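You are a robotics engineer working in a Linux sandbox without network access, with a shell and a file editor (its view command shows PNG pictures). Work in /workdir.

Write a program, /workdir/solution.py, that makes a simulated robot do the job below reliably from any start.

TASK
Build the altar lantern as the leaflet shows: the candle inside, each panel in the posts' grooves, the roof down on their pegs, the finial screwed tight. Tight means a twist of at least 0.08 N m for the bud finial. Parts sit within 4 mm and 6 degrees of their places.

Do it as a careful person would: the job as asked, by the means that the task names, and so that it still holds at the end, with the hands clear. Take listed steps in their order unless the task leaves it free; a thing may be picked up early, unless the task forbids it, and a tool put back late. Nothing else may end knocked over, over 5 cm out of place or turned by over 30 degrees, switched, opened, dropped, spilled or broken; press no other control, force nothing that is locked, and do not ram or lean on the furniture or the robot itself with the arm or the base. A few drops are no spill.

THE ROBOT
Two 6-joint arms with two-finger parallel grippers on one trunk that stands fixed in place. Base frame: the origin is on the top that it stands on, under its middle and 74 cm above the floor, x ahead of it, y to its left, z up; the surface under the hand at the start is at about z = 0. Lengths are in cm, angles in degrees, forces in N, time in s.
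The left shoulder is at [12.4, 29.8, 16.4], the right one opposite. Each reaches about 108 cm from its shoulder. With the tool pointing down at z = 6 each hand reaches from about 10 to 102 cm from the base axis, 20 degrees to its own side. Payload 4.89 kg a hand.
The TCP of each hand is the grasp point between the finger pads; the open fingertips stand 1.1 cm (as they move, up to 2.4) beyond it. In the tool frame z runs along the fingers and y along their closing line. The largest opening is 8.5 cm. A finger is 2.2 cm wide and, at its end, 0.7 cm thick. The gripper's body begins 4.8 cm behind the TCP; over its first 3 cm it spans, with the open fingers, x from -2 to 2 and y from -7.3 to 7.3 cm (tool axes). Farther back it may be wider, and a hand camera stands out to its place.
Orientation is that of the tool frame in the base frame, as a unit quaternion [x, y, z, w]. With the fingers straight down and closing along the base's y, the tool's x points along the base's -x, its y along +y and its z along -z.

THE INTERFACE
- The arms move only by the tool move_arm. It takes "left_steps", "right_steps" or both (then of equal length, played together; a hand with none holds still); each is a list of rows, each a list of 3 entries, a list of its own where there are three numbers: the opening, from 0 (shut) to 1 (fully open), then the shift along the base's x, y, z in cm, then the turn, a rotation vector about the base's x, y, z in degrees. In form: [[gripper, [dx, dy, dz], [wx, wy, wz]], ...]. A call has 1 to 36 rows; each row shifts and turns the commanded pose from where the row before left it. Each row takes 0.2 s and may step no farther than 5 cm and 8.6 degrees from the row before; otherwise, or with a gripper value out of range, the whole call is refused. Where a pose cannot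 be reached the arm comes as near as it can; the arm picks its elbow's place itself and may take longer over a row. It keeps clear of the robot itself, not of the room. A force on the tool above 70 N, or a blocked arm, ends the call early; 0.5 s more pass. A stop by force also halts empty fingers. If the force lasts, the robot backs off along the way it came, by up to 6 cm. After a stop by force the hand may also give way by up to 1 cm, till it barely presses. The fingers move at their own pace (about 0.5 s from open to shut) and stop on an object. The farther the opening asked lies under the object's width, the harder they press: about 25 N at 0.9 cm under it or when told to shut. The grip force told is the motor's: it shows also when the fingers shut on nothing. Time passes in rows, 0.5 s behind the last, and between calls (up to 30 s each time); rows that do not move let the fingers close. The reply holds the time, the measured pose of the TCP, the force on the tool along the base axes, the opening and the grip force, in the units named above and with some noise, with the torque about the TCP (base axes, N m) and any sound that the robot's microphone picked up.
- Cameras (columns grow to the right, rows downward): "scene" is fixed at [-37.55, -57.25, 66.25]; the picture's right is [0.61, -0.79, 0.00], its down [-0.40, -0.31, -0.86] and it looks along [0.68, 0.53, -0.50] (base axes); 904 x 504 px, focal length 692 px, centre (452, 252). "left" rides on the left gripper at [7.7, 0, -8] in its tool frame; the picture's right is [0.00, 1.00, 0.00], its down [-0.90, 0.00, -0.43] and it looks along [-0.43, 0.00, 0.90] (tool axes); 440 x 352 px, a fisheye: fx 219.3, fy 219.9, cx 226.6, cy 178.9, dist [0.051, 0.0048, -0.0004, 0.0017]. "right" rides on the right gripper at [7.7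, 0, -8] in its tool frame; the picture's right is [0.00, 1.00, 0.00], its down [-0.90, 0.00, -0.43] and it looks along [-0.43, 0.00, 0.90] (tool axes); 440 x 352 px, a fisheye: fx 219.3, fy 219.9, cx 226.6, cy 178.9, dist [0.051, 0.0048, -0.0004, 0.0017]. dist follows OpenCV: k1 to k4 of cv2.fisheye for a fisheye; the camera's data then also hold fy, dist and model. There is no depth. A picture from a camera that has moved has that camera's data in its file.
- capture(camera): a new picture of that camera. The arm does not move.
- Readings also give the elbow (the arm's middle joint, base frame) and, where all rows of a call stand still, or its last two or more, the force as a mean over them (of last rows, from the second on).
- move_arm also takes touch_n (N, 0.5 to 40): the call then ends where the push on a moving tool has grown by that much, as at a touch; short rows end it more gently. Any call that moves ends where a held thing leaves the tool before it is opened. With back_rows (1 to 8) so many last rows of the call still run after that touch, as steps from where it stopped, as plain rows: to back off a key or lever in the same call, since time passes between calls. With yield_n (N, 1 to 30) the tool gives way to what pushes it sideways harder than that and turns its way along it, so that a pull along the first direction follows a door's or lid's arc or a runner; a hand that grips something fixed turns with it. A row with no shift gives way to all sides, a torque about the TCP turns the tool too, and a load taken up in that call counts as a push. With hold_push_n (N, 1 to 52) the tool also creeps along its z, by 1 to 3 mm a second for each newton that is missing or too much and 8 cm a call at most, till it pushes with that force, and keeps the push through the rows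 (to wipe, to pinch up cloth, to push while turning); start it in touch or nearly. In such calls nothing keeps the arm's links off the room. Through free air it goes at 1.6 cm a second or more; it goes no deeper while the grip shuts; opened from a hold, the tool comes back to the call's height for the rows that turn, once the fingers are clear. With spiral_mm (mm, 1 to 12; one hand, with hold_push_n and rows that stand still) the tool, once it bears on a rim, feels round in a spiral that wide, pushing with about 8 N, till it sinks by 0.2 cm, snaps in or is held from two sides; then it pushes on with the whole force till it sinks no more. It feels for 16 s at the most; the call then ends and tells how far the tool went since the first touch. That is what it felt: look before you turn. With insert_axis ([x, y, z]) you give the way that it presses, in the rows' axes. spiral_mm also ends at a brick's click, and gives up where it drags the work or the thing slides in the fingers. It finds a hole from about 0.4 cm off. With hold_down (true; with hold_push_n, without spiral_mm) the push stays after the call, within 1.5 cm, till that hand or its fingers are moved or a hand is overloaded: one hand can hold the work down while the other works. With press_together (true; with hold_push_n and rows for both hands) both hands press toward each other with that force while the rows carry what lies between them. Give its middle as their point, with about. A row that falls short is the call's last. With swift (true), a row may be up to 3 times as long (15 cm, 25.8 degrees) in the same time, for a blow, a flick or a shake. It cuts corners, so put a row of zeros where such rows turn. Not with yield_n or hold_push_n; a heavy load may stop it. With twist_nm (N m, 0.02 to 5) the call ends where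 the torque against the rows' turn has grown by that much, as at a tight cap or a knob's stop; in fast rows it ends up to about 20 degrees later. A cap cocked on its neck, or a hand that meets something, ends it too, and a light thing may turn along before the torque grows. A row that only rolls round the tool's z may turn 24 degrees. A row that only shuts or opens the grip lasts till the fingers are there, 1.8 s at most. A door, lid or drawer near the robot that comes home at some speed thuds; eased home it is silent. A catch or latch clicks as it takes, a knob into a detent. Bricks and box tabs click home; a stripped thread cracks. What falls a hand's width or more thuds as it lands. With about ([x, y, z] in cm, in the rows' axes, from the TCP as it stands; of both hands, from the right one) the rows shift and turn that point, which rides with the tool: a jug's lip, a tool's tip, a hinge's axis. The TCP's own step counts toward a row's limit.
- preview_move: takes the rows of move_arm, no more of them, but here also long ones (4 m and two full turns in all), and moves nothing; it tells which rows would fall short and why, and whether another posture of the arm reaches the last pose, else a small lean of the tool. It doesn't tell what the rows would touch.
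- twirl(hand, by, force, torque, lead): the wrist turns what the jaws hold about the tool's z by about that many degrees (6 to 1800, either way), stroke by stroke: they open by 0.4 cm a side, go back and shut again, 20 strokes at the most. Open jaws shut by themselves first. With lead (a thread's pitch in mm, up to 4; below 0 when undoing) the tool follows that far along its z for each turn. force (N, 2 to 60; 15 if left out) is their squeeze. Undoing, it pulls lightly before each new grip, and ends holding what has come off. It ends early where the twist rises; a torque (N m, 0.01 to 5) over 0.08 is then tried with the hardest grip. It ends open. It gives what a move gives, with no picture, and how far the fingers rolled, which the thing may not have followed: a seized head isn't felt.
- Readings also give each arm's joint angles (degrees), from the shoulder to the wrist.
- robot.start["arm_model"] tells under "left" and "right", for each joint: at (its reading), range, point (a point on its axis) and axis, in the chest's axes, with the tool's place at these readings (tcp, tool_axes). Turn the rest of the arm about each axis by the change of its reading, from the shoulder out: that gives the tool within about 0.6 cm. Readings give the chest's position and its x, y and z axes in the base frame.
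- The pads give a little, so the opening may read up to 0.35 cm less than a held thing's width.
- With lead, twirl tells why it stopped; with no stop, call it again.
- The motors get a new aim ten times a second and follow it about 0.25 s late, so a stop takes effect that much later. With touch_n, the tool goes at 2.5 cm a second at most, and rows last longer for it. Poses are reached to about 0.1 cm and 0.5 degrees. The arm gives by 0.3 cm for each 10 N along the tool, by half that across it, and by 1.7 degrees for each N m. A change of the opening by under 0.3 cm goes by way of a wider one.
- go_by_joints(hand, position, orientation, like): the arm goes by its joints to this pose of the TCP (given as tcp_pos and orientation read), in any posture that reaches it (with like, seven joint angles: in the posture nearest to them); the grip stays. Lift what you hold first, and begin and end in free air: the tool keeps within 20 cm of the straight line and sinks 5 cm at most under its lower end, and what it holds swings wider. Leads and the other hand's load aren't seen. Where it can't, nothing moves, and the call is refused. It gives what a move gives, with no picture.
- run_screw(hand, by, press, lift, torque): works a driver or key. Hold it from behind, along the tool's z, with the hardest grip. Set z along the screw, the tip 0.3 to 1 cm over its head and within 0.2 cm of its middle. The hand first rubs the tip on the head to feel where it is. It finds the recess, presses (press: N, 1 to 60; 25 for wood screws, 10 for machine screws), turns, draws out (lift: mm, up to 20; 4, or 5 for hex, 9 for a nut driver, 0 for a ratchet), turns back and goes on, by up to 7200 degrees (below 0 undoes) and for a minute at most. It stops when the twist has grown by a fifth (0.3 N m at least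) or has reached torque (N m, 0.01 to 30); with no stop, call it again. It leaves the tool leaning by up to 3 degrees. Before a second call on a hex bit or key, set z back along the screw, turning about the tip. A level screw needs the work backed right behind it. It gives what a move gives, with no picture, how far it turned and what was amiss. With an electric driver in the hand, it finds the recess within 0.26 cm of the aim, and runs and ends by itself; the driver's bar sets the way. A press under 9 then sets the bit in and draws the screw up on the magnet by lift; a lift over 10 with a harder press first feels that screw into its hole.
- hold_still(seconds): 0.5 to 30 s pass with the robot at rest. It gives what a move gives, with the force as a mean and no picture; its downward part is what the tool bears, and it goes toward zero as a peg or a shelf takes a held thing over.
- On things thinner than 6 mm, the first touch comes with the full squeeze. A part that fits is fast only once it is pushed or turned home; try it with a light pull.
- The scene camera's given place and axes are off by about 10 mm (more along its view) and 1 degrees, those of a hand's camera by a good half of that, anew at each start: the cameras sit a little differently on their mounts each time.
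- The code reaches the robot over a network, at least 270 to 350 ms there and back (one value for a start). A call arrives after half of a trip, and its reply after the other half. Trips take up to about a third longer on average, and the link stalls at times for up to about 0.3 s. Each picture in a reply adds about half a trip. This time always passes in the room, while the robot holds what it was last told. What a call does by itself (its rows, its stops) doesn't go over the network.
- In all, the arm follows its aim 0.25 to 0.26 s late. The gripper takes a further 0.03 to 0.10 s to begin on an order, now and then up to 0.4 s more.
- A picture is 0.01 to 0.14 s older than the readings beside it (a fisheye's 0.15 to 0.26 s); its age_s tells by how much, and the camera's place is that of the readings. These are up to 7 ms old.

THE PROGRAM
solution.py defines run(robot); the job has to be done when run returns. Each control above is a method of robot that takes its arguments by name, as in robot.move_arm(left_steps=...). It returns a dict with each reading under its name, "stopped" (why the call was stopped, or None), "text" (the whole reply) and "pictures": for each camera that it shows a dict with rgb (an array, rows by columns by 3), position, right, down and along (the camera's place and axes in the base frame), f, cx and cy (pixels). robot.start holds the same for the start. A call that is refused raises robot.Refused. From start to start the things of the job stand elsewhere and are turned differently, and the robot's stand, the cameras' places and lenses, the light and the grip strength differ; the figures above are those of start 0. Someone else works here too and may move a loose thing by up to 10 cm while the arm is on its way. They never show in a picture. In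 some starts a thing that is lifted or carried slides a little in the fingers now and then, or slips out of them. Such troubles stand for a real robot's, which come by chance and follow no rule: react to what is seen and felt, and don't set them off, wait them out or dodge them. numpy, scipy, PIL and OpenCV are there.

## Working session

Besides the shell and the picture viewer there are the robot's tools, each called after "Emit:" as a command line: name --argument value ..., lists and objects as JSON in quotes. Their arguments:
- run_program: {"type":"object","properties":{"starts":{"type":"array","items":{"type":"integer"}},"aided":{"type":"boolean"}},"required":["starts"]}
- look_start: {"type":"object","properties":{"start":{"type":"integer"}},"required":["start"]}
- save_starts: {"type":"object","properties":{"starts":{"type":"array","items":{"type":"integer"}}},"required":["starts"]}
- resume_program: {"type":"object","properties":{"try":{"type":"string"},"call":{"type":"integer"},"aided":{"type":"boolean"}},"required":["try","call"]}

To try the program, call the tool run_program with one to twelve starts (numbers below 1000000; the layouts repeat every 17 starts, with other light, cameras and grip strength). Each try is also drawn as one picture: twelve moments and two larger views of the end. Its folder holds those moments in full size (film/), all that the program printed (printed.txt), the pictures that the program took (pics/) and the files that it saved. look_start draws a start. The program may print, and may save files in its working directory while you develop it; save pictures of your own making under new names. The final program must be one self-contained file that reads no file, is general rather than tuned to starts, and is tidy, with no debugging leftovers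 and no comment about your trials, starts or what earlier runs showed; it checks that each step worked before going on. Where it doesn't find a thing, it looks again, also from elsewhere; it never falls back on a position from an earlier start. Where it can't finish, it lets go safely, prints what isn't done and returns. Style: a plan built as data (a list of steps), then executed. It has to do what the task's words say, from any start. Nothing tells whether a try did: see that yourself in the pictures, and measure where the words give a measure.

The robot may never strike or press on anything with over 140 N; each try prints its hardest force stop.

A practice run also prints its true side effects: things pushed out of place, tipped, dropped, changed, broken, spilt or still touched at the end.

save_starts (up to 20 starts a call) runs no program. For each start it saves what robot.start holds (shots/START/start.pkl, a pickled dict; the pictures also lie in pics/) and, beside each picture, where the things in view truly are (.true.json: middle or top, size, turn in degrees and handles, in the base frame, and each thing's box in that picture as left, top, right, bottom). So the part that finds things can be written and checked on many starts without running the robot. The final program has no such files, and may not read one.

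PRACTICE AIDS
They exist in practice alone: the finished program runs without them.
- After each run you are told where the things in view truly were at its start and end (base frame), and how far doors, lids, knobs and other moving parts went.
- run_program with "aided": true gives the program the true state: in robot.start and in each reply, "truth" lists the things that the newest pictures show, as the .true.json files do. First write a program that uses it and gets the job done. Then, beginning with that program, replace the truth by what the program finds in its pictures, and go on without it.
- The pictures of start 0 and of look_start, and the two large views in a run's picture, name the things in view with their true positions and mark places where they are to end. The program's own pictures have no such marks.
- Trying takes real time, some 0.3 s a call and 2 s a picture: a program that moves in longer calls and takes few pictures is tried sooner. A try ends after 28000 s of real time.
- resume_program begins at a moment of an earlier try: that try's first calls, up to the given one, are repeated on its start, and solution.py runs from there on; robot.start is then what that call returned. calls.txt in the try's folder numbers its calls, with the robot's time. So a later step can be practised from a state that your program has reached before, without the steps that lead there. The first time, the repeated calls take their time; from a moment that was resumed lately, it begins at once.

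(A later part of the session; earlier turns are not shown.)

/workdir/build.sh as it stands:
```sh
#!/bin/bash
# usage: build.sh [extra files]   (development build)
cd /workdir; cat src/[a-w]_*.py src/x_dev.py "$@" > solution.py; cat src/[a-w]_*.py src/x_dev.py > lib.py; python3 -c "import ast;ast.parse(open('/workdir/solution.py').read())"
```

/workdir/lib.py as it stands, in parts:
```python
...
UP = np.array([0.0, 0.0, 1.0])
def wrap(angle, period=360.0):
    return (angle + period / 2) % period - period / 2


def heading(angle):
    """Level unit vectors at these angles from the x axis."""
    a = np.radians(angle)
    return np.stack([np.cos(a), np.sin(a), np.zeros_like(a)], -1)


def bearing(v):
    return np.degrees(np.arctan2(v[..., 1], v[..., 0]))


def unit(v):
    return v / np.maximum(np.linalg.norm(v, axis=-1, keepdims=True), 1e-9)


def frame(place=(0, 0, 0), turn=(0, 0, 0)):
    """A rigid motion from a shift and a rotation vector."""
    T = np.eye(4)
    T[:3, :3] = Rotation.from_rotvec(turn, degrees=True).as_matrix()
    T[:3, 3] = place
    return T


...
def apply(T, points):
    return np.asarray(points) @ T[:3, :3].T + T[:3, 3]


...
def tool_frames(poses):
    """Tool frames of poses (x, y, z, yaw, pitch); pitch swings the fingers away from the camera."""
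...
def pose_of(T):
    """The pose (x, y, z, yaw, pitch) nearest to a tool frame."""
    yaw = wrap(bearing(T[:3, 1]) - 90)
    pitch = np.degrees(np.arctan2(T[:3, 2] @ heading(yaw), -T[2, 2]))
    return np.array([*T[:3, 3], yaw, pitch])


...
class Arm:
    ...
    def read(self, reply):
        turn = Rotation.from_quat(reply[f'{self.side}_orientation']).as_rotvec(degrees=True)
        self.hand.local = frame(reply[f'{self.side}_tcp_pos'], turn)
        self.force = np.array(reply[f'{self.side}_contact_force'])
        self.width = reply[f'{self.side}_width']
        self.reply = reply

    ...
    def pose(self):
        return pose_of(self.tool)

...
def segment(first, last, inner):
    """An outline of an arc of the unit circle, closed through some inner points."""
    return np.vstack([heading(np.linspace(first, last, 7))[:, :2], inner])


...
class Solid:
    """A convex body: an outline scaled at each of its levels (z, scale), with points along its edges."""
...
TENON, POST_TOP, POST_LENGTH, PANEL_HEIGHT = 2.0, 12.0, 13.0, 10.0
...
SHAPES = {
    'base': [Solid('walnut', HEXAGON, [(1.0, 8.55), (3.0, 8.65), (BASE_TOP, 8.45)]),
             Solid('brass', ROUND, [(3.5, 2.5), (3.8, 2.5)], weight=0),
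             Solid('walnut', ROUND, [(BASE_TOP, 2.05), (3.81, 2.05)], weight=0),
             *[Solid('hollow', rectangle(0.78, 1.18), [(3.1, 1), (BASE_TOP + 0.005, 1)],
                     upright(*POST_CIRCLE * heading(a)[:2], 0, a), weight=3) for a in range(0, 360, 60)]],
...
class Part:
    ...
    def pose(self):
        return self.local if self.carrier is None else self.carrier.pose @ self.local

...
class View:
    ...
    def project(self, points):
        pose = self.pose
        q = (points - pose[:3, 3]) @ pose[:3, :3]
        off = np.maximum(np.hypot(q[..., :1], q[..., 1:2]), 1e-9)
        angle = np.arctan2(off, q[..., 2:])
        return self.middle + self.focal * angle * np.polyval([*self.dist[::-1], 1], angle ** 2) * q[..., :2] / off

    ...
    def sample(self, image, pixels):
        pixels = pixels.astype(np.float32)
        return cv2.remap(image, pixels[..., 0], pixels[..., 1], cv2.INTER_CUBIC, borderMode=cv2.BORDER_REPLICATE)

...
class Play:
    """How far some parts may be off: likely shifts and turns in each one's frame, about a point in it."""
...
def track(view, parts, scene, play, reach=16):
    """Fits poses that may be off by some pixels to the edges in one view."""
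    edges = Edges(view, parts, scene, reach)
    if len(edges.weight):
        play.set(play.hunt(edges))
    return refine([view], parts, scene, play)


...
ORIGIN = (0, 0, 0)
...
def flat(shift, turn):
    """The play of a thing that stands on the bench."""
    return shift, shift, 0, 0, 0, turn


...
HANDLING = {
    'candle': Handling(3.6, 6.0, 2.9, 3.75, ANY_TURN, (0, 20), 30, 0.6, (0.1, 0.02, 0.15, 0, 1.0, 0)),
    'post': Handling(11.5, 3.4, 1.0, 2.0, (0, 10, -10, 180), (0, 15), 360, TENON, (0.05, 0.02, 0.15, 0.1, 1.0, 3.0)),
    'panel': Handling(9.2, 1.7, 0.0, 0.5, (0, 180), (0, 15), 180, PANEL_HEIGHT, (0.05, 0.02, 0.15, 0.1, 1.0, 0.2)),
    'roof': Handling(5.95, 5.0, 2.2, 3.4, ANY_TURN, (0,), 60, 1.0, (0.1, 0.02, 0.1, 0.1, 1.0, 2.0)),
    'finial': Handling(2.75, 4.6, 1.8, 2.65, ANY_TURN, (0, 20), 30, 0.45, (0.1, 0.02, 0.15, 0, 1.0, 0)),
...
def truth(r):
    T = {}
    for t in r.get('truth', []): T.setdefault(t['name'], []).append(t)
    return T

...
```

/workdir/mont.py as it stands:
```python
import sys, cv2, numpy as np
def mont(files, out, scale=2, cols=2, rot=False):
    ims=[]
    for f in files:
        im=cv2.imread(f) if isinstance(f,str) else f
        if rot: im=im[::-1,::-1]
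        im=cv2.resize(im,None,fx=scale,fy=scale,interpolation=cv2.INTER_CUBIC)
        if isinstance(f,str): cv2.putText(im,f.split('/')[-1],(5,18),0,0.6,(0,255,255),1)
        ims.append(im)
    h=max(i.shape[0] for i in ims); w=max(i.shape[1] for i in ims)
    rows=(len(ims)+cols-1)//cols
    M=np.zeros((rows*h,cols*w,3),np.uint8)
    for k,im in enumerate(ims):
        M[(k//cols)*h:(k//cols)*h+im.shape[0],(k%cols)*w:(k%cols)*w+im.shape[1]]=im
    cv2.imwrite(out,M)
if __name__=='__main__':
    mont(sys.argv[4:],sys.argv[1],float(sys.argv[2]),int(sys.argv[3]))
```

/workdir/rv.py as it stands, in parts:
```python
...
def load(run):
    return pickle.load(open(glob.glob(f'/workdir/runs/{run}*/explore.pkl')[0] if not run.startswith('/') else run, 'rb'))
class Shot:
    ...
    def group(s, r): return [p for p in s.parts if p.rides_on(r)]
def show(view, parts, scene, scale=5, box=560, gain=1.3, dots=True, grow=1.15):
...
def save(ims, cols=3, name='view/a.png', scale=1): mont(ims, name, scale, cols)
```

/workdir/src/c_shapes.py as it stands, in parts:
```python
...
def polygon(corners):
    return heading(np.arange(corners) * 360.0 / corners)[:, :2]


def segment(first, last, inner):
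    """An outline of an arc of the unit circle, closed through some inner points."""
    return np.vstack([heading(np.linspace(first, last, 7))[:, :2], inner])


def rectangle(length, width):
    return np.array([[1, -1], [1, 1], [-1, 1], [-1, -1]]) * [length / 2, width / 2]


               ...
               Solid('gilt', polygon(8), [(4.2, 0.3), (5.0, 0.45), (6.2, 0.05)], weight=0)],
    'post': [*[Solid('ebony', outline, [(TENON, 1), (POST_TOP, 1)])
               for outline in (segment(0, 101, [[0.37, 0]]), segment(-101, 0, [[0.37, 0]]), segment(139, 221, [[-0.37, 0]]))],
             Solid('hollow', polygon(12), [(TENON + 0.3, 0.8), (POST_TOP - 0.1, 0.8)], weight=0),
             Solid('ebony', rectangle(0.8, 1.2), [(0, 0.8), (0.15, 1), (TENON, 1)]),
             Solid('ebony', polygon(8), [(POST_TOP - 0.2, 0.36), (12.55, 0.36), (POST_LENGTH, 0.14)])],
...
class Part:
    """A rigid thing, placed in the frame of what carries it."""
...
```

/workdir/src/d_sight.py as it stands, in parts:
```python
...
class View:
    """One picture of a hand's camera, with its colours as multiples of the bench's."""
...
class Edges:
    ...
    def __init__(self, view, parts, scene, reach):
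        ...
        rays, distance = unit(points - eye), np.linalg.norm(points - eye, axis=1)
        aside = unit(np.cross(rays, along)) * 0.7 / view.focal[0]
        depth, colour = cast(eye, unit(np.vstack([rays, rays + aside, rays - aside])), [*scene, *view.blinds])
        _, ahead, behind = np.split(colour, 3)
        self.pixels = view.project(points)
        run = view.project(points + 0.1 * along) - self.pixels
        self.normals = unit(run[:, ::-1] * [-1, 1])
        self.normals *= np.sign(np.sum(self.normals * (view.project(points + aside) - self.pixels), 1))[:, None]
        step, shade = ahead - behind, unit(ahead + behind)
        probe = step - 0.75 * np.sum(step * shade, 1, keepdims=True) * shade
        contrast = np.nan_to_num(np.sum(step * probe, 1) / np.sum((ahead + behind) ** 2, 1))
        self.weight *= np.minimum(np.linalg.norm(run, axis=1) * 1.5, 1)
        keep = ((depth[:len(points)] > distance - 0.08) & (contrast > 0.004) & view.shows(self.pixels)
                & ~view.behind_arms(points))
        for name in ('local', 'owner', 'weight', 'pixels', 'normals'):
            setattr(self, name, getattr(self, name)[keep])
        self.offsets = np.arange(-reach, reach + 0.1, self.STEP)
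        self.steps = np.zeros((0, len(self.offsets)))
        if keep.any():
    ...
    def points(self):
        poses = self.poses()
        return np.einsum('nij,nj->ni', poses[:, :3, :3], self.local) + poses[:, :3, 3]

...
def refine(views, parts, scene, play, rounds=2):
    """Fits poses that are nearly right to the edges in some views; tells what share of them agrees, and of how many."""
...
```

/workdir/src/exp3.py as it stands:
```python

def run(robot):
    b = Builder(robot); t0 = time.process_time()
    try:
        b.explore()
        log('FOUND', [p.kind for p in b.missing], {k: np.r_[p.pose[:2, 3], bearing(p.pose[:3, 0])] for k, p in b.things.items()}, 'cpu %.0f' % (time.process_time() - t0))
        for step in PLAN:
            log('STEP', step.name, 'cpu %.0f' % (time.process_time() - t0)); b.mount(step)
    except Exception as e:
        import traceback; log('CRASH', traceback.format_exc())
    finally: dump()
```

View /workdir/view/a.png

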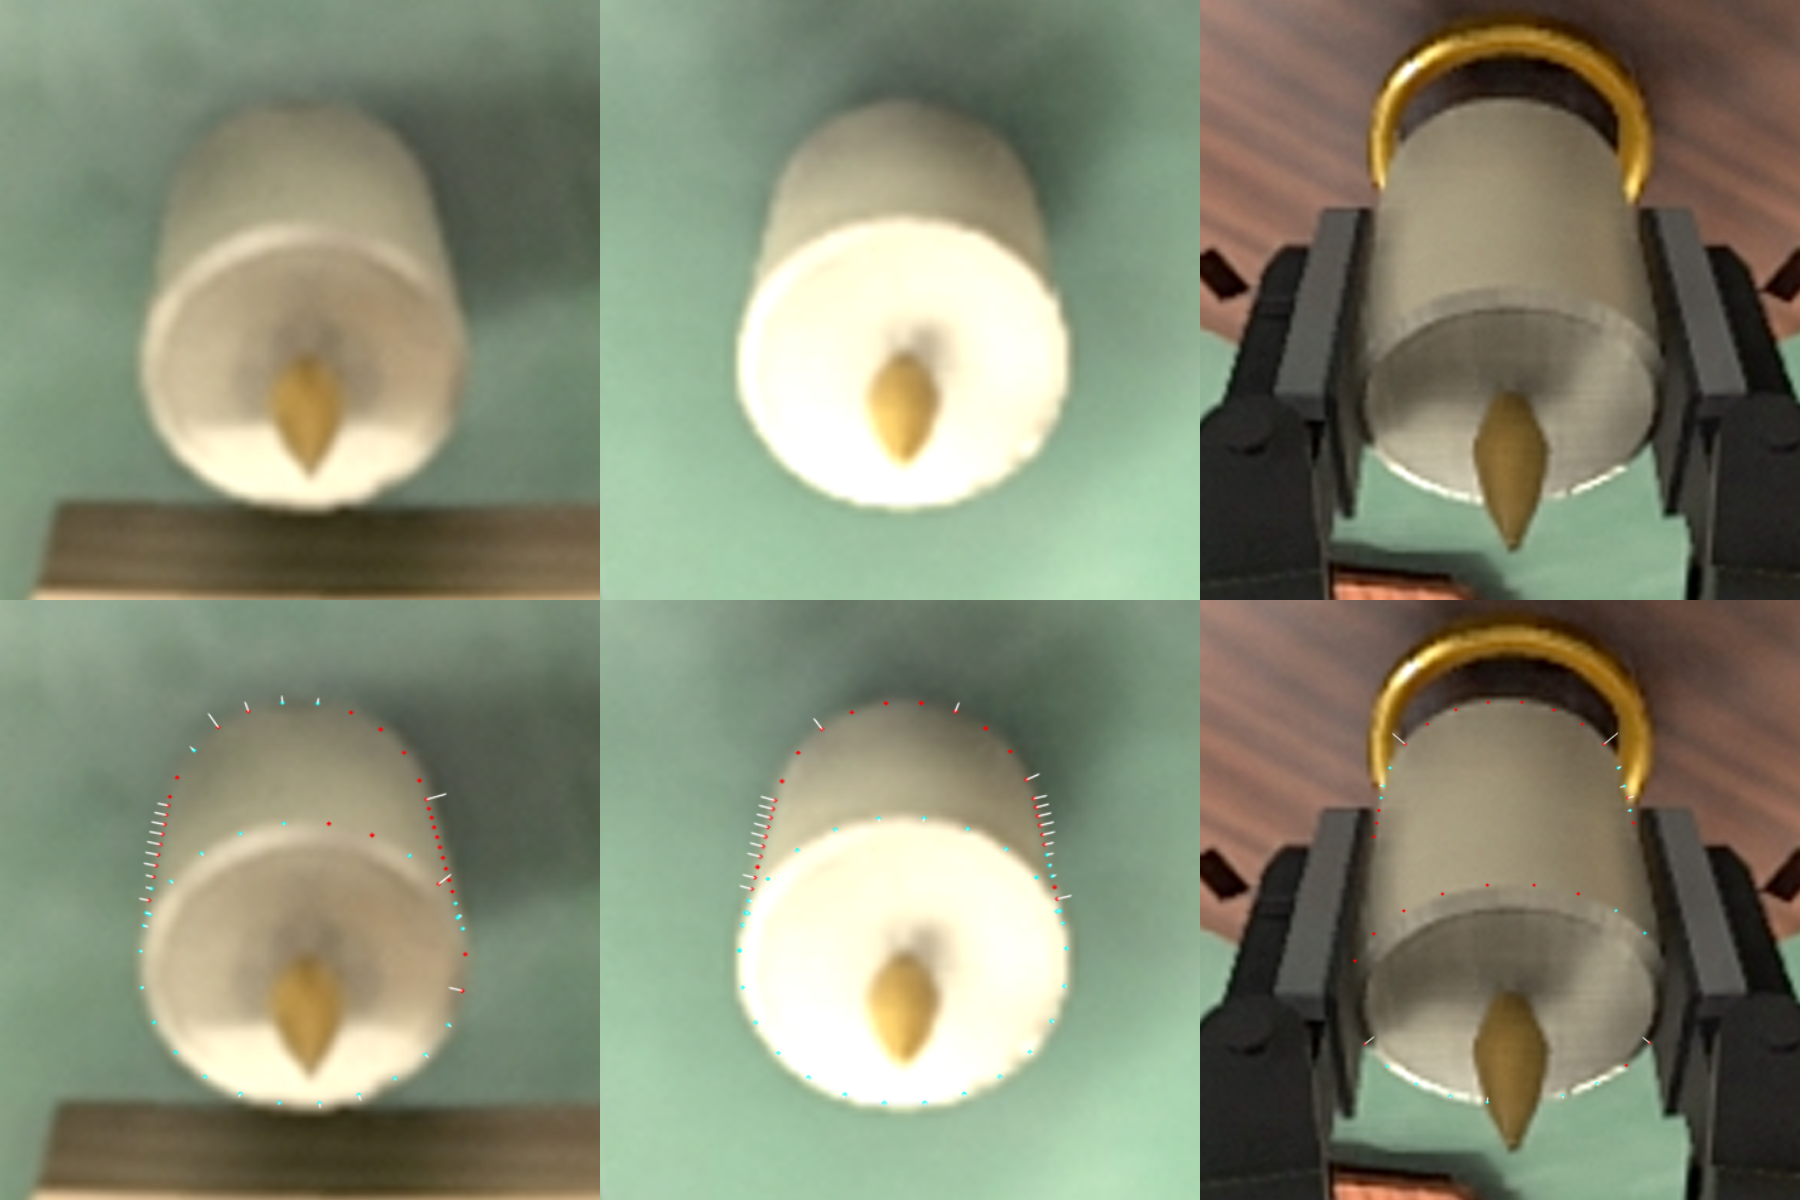

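```bash
cd /workdir; cat > t.py <<'EOF'
from rv import *
import lib
def post(rib, side=101, r=1.0):
    return [*[Solid('ebony', outline, [(TENON, r), (POST_TOP, r)])
               for outline in (segment(0, side, [[0.37, 0]]), segment(-side, 0, [[0.37, 0]]), segment(180-rib, 180+rib, [[-0.37, 0]]))]] + SHAPES['post'][3:]
S=[]
for r in ('018_start5','018_start6'):
    O=load(r); idx=[k for k,o in enumerate(O) if any(c=='hand' and kk=='post' for kk,l,c in o['parts'])]
    S+=[Shot(O[i]) for i in idx[:4]]
for rib in (41,43,44,45,46,47):
    out=[]
    for s in S:
        p=s.held; keep_=p.local.copy(); p.solids=post(rib)
        p.local=np.linalg.inv(tool_frames([0,0,11.6,0,0])); 
        sh,am=track(s.view,[p],s.scene,Play((p,HANDLING['post'].play,11.5*UP)))
        t=[t for t in s.truth['lantern post'] if t['foot_top_z'][0]>2][0]
        out.append((sh, bearing(p.pose[:3,0])-t['yaw'], wrap(bearing(p.pose[:3,0])-pose_of(s.hand.pose)[3]), t['yaw']-pose_of(s.hand.pose)[3]))
    print(rib); print(np.array(out).T)
EOF
OMP_NUM_THREADS=1 python3 t.py
```

```text
41
[[ 0.77  0.73  0.77  0.73  0.7   0.68  0.73  0.7 ]
 [ 3.58  3.52  4.04  3.54  4.05  3.93  4.47  4.29]
 [-2.39 -2.82 -2.29 -2.81  3.69  3.94  3.84  3.91]
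 [-5.96 -6.35 -6.33 -6.35 -0.35  0.01 -0.64 -0.38]]
43
[[ 0.76  0.76  0.75  0.77  0.65  0.68  0.72  0.69]
 [ 2.08  2.59  2.46  2.56 -1.62  2.18 -1.93 -1.69]
 [-3.89 -3.75 -3.87 -3.79 -1.98  2.19 -2.57 -2.07]
 [-5.96 -6.35 -6.33 -6.35 -0.35  0.01 -0.64 -0.38]]
44
[[ 0.76  0.75  0.74  0.75  0.62  0.64  0.64  0.61]
 [ 1.31  1.8   1.62  1.75 -0.27 -0.05  0.34 -0.1 ]
 [-4.65 -4.55 -4.71 -4.6  -0.62 -0.04 -0.3  -0.48]
 [-5.96 -6.35 -6.33 -6.35 -0.35  0.01 -0.64 -0.38]]
45
[[ 0.64  0.75  0.73  0.75  0.62  0.65  0.65  0.62]
 [-0.54  0.97  0.82  0.93 -0.46 -2.09  0.17 -0.06]
 [-6.51 -5.38 -5.52 -5.42 -0.82 -2.08 -0.46 -0.44]
 [-5.96 -6.35 -6.33 -6.35 -0.35  0.01 -0.64 -0.38]]
46
[[ 0.62  0.74  0.73  0.74  0.62  0.64  0.64  0.62]
 [ 5.25  0.12  0.    0.11 -0.32 -2.14  0.04  0.06]
 [-0.72 -6.23 -6.33 -6.24 -0.68 -2.12 -0.59 -0.32]
 [-5.96 -6.35 -6.33 -6.35 -0.35  0.01 -0.64 -0.38]]
47
[[ 0.61  0.61  0.72  0.61  0.62  0.65  0.64  0.61]
 [ 5.34  5.05 -0.75  5.36 -0.48 -2.38  0.1   0.5 ]
 [-0.62 -1.3  -7.08 -0.99 -0.83 -2.37 -0.54  0.12]
 [-5.96 -6.35 -6.33 -6.35 -0.35  0.01 -0.64 -0.38]]
```

```bash
cd /workdir; cat > t.py <<'EOF'
from rv import *
import matplotlib; matplotlib.use('Agg'); import matplotlib.pyplot as plt
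ims=[]; fig,ax=plt.subplots(2,3,figsize=(18,9))
for row,(r,i) in enumerate((('018_start5',34),('018_start6',40))):
    O=load(r); s=Shot(O[i]); p=s.held
    sh,am=track(s.view,[p],s.scene,Play((p,HANDLING['post'].play,11.5*UP)))
    ims+=[show(s.view,[p],s.scene,box=600,dots=False,gain=2.2),show(s.view,[p],s.scene,box=600,gain=2.2)]
    T=p.pose.copy(); T[:3,:3]=T[:3,:3]@frame(turn=(0,0,pose_of(s.hand.pose)[3]-bearing(T[:3,0])))[:3,:3]
    for col,(z0,z1) in enumerate(((2.5,5),(5,8),(9,11.5))):
        ys=np.linspace(-1.4,1.4,141); zs=np.linspace(z0,z1,20)
        P=np.array([[[-0.7,y,z] for y in ys] for z in zs]); c=s.view.sample(s.view.rgb,s.view.project(apply(T,P))).mean(0)
        for k,n in enumerate('rgb'): ax[row,col].plot(ys,c[:,k],n)
        ax[row,col].grid(); ax[row,col].set_xticks(np.arange(-1.4,1.5,0.2))
plt.tight_layout(); plt.savefig('view/b.png',dpi=80)
save(ims,4)
EOF
OMP_NUM_THREADS=1 python3 t.py
```

```text
Traceback (most recent call last):
  File "/workdir/t.py", line 2, in <module>
    import matplotlib; matplotlib.use('Agg'); import matplotlib.pyplot as plt
    ^^^^^^^^^^^^^^^^^
ModuleNotFoundError: No module named 'matplotlib'
```

View /workdir/view/a.png

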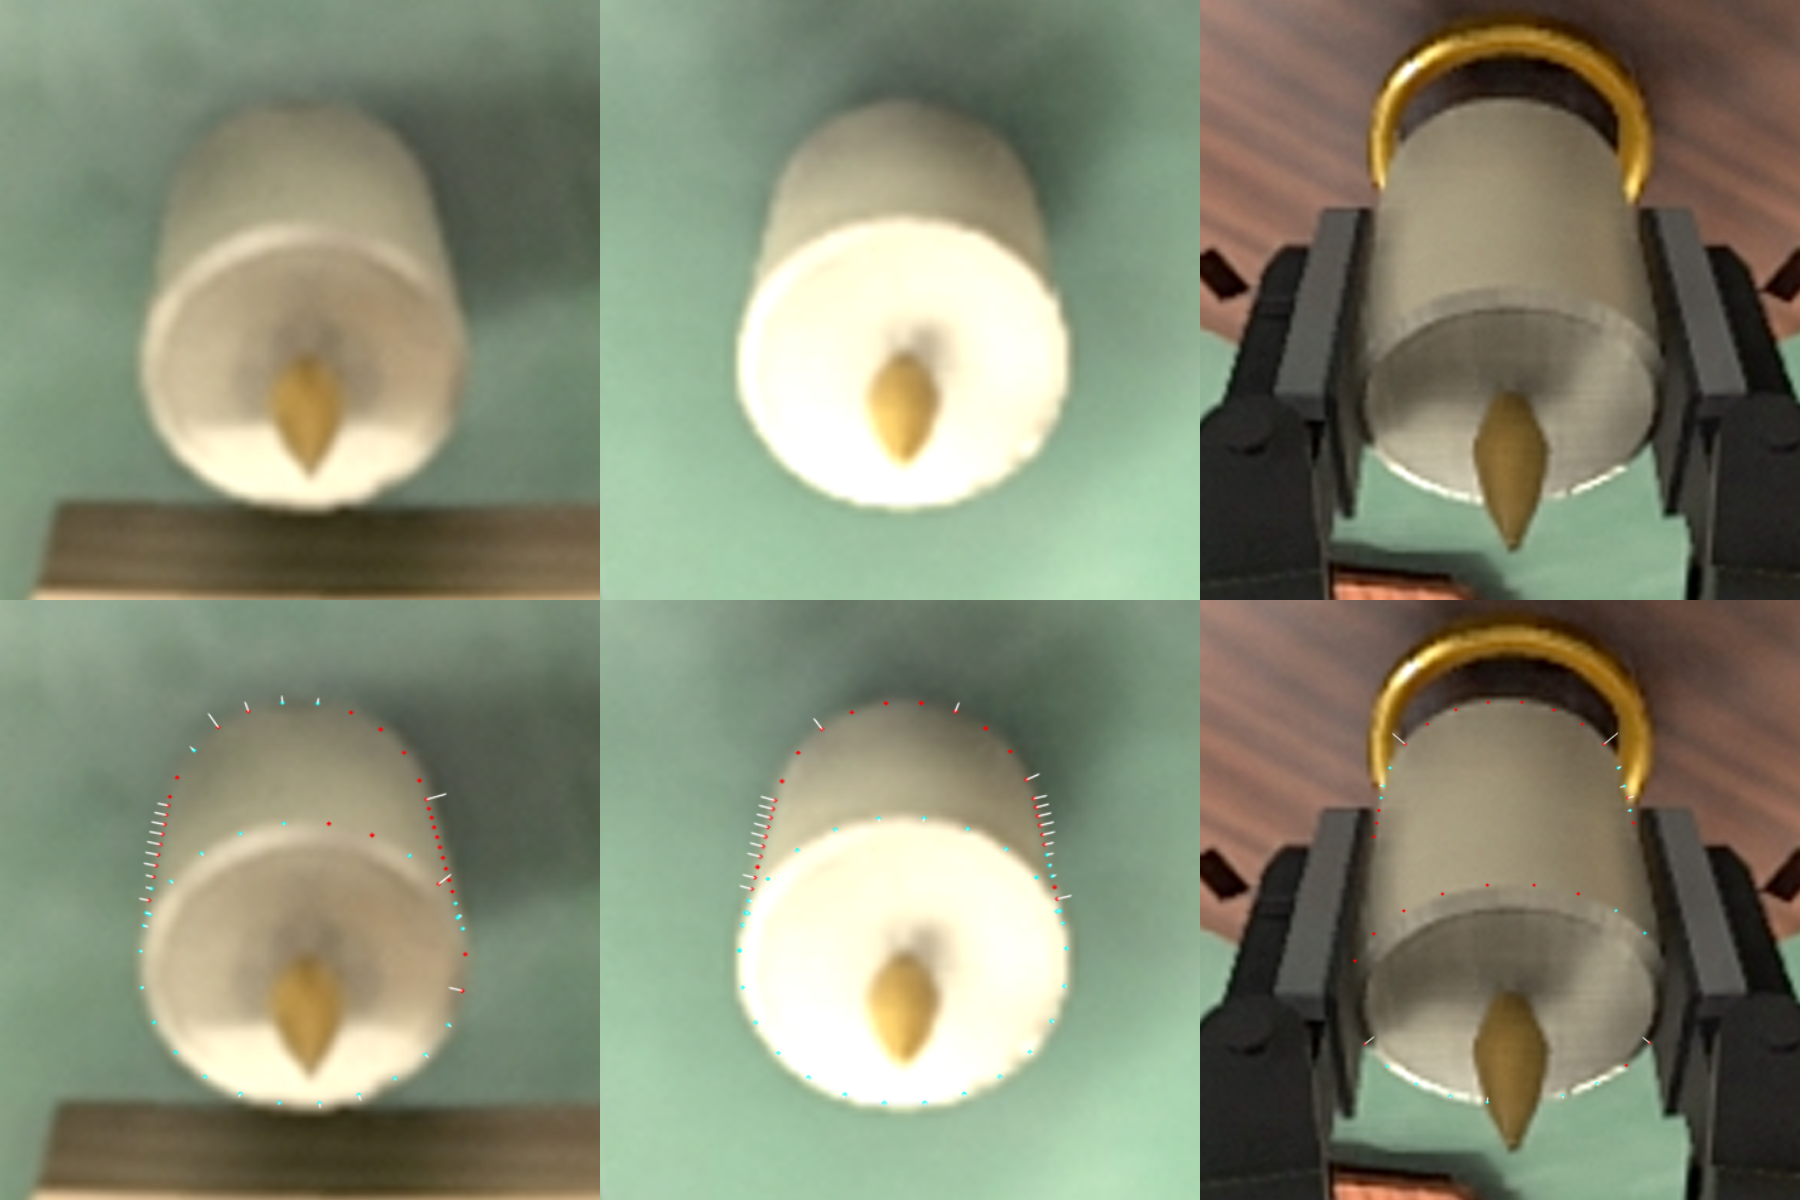

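View /workdir/view/b.png

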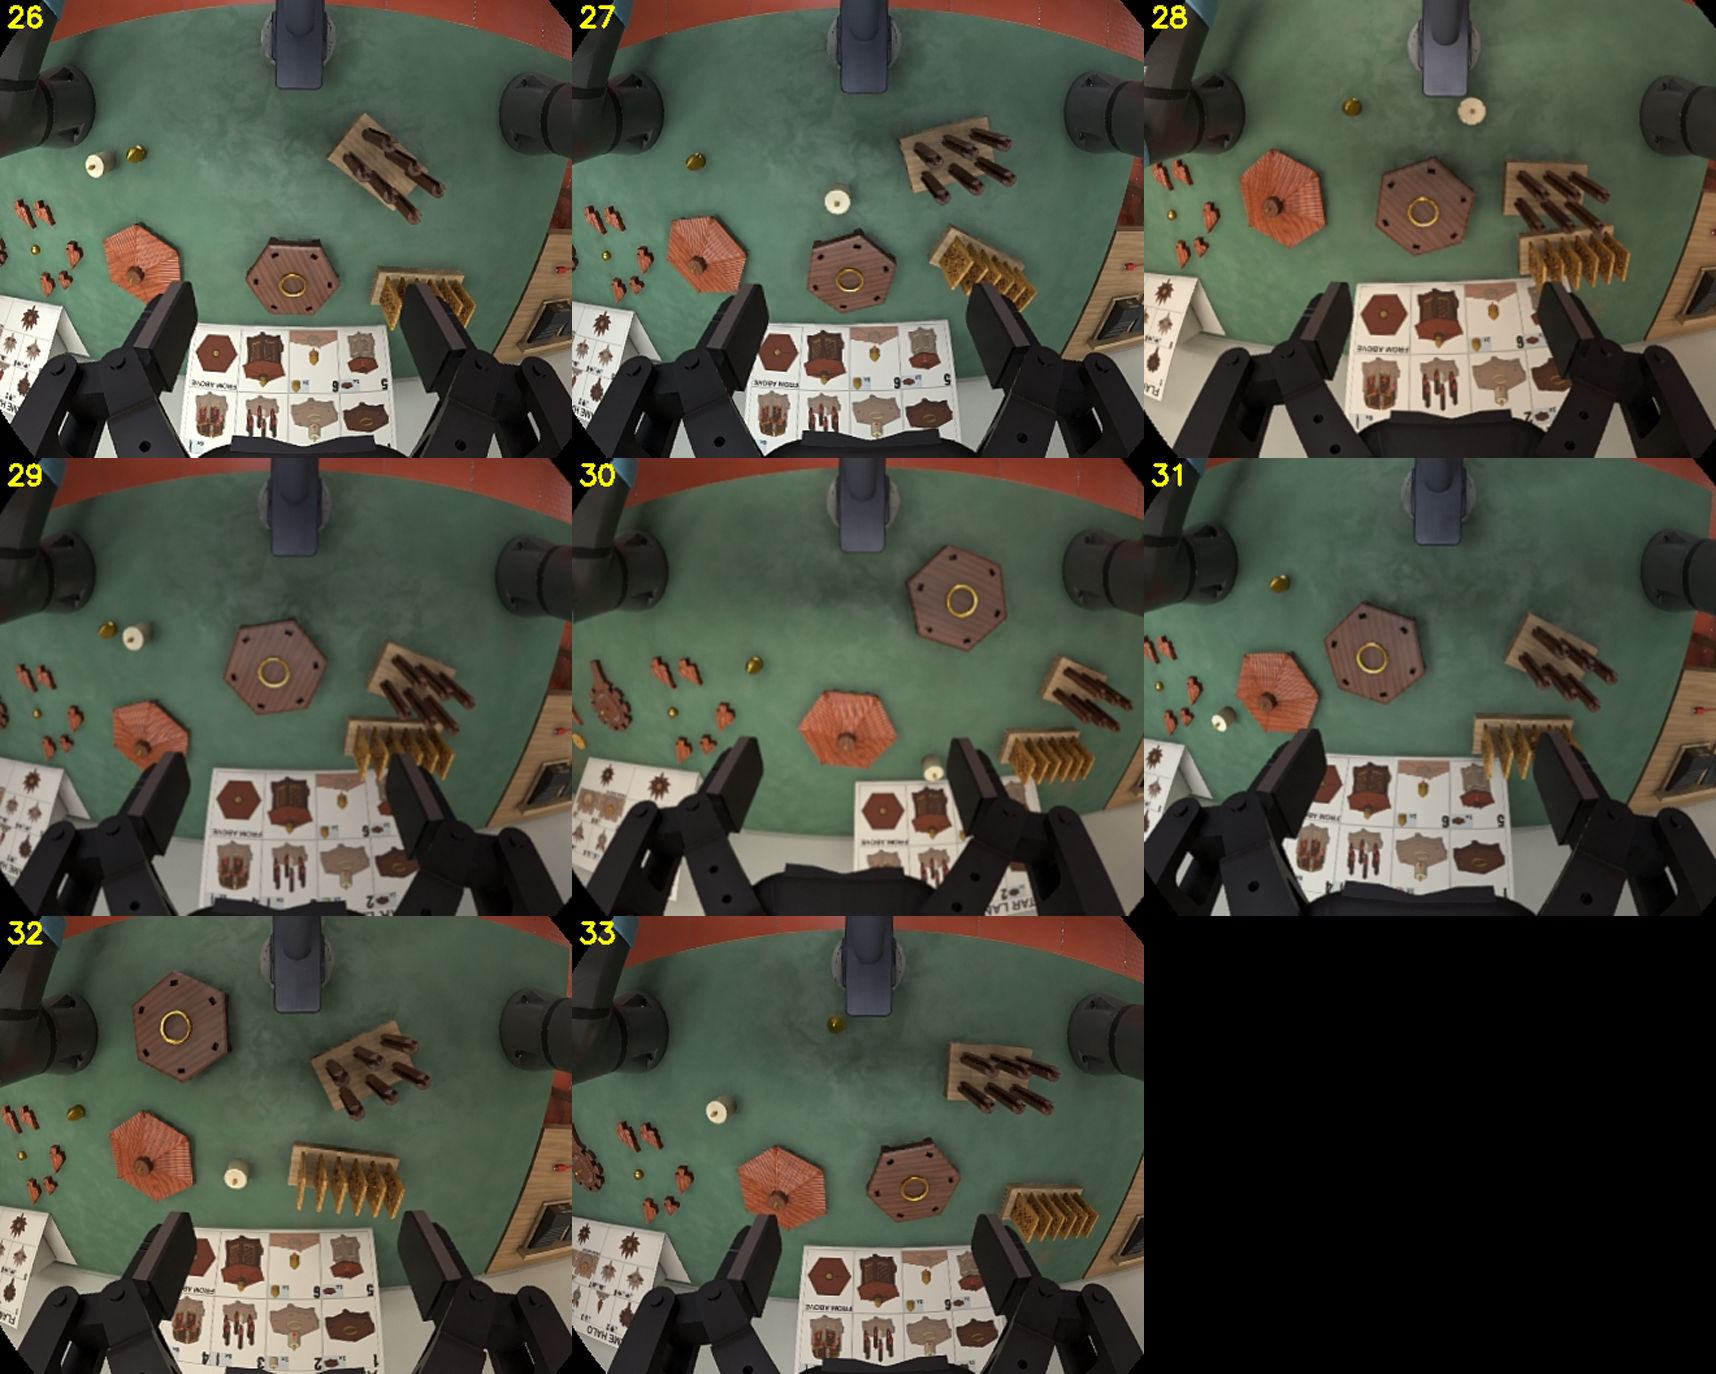

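```bash
cd /workdir; cat > t.py <<'EOF'
from rv import *
ims=[]; plots=[]
for row,(r,i) in enumerate((('018_start5',34),('018_start6',40))):
    O=load(r); s=Shot(O[i]); p=s.held
    sh,am=track(s.view,[p],s.scene,Play((p,HANDLING['post'].play,11.5*UP)))
    ims+=[show(s.view,[p],s.scene,box=450,dots=False,gain=2.2)]
    T=p.pose.copy(); T[:3,:3]=T[:3,:3]@frame(turn=(0,0,pose_of(s.hand.pose)[3]-bearing(T[:3,0])))[:3,:3]
    for col,(z0,z1) in enumerate(((3,7),(9,11.5))):
        ys=np.linspace(-1.4,1.4,141); zs=np.linspace(z0,z1,20)
        P=np.array([[[-0.7,y,z] for y in ys] for z in zs]); c=s.view.sample(s.view.rgb,s.view.project(apply(T,P))).mean(0)
        im=np.full((450,450,3),255,np.uint8)
        for y in np.arange(-1.4,1.41,0.2): cv2.line(im,(int(225+y*160),0),(int(225+y*160),450),(200,200,200) if abs(y)>0.01 else (0,0,0))
        for k,n in enumerate(((0,0,255),(0,160,0),(255,0,0))): cv2.polylines(im,[np.c_[225+ys*160,440-c[:,k]*400].astype(np.int32)],False,n,1,cv2.LINE_AA)
        ims.append(im)
save(ims,3)
EOF
OMP_NUM_THREADS=1 python3 t.py && echo ok
```

```text
ok
```

View /workdir/view/a.png

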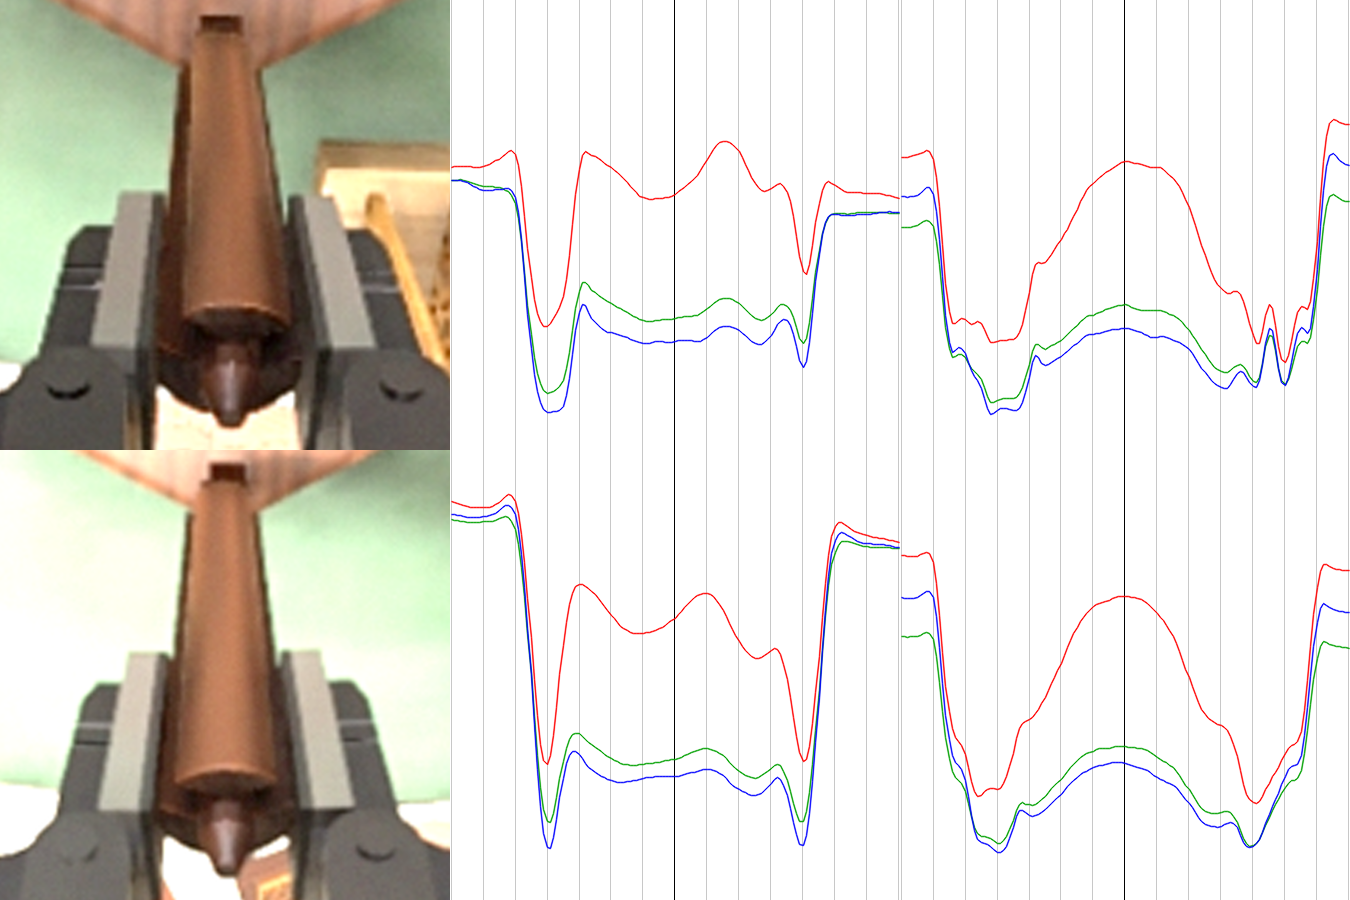

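```bash
cd /workdir; python3 - <<'EOF'
import re
p='src/c_shapes.py'; s=open(p).read()
old=s[s.index("    'post': [*[Solid"):s.index("             Solid('ebony', rectangle(0.8, 1.2)")]
new="""    'post': [*[Solid('ebony', segment(*arc), [(TENON, 1), (POST_TOP, 1)])
               for arc in ((0, 103, 0.34), (-103, 0, 0.34), (135, 225, -0.32))],
             *[Solid('hollow', outline, [(TENON + 0.1, 1), (POST_TOP - 0.1, 1)], weight=0)
               for outline in (0.99 * segment(103, 105, 0.3), 0.99 * segment(-105, -103, 0.3), 0.7 * polygon(12))],
"""
s=s.replace(old,new)
s=s.replace('''    """An outline of an arc of the unit circle, closed through some inner points."""
    return np.vstack([heading(np.linspace(first, last, 7))[:, :2], inner])''','''    """An outline of an arc of the unit circle, closed through a point on the x axis."""
    return np.vstack([heading(np.linspace(first, last, 7))[:, :2], [inner, 0]])''')
open(p,'w').write(s)
p='src/d_sight.py'; s=open(p).read()
old=s[s.index("        step, shade = ahead - behind"):s.index("        contrast = np.nan_to_num")]
new="""        # Shadows change brightness but not hue, so a step in brightness counts only where it is large.
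        step, shade = ahead - behind, unit(ahead + behind)
        brighter = np.sum(step * shade, 1, keepdims=True)
        heeded = 0.25 * np.clip(np.abs(brighter) / np.linalg.norm(ahead + behind, axis=1, keepdims=True) * 8 - 1, 0, 1)
        probe = step - (1 - heeded) * brighter * shade
"""
s=s.replace(old,new)
open(p,'w').write(s)
EOF
./build.sh src/exp3.py; cat > t.py <<'EOF'
from rv import *
S=[]
for r in ('018_start5','018_start6'):
    O=load(r); idx=[k for k,o in enumerate(O) if any(c=='hand' and kk=='post' for kk,l,c in o['parts'])]
    S+=[Shot(O[i]) for i in idx[:6]]
out=[]
for s in S:
    p=s.held
    p.local=np.linalg.inv(tool_frames([0,0,11.6,0,0])); 
    sh,am=track(s.view,[p],s.scene,Play((p,(0.05,0.02,0.15,0.1,1,4),11.5*UP)))
    t=[t for t in s.truth['lantern post'] if t['foot_top_z'][0]>2][0]
    out.append((sh, bearing(p.pose[:3,0])-t['yaw'], wrap(bearing(p.pose[:3,0])-pose_of(s.hand.pose)[3]), *p.local[:3,3], *(apply(p.pose,6.5*UP)-t['centre'])))
print(np.array(out).T)
for r in ('018_start0','018_start1','018_start4','018_start5','018_start6'):
    O=load(r); out=[]
    for k,o in enumerate(O):
        if 5<o['width']<7 and 'candle' not in o['missing']:
            s=Shot(o); c=s.things['candle']; b=c.local.copy()
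            out.append(track(s.view,[c],s.scene,Play((c,flat(0.25,0),ORIGIN)))[0])
    print(r,np.array(out))
    V=[Shot(o) for o in O[8:28]]; s=Shot(O[32] if 'candle' not in O[32]['missing'] and r[-1] in '56' else O[-1]); s0=[x for x in (Shot(o) for o in O) if not x.o['missing'] and x.o['width']<7][0]
    V=[View(o['pic'],o['tool'],Part('m',[q for q in O if q['side']==o['side']][-1]['mount'],solids=[]),o['width'],o['arms']) for o in O[8:28]]
    print({k:np.round(refine(V[::3],s0.group(t),s0.scene,Play((t,flat(0.3,1),ORIGIN)))[0],2) for k,t in s0.things.items()})
EOF
OMP_NUM_THREADS=1 python3 t.py
```

```text
[[ 0.78  0.78  0.77  0.77  0.77  0.77  0.78  0.83  0.79  0.82  0.79  0.83]
 [ 0.45  0.79  0.72  0.81  0.61  0.53 -0.12 -0.18  0.44  0.28  0.17  0.41]
 [-5.51 -5.56 -5.61 -5.54 -5.72 -5.81 -0.47 -0.17 -0.2  -0.09 -0.27  0.05]
 [-0.07  0.01 -0.01  0.01  0.06  0.07 -0.01  0.04 -0.    0.05  0.09  0.11]
 [ 0.02  0.02  0.02  0.02  0.02  0.02 -0.01  0.   -0.01  0.    0.01  0.02]
 [11.68 11.67 11.67 11.67 11.67 11.62 11.5  11.49 11.54 11.49 11.51 11.47]
 [-0.01  0.02  0.02  0.02 -0.01 -0.06  0.1   0.07  0.05  0.08  0.08  0.  ]
 [ 0.02  0.05  0.04  0.02  0.01  0.08 -0.01  0.01 -0.03 -0.01 -0.05  0.02]
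 [-0.05 -0.04 -0.05 -0.06 -0.    0.01 -0.01 -0.03 -0.    0.01  0.01  0.02]]
018_start0 [0.93 0.91 0.94 0.93]
{'base': np.float64(0.76), 'roof': np.float64(0.68), 'post rack': np.float64(0.83), 'panel rack': np.float64(0.88), 'candle': np.float64(0.8), 'finial': np.float64(0.79)}
018_start1 [0.03 0.83 0.94 0.91]
{'base': np.float64(0.46), 'roof': np.float64(0.4), 'post rack': np.float64(0.58), 'panel rack': np.float64(0.67), 'candle': np.float64(0.43), 'finial': np.float64(0.52)}
018_start4 [0.99 0.99 0.99 0.99]
{'base': np.float64(0.54), 'roof': np.float64(0.54), 'post rack': np.float64(0.56), 'panel rack': np.float64(0.66), 'candle': np.float64(0.56), 'finial': np.float64(0.66)}
018_start5 [0.96 0.94]
{'base': np.float64(0.97), 'roof': np.float64(0.95), 'post rack': np.float64(0.94), 'panel rack': np.float64(0.93), 'candle': np.float64(0.99), 'finial': np.float64(0.95)}
018_start6 [0.03 0.88 0.92 0.87]
{'base': np.float64(0.92), 'roof': np.float64(0.88), 'post rack': np.float64(0.93), 'panel rack': np.float64(0.81), 'candle': np.float64(0.96), 'finial': np.float64(0.89)}
```

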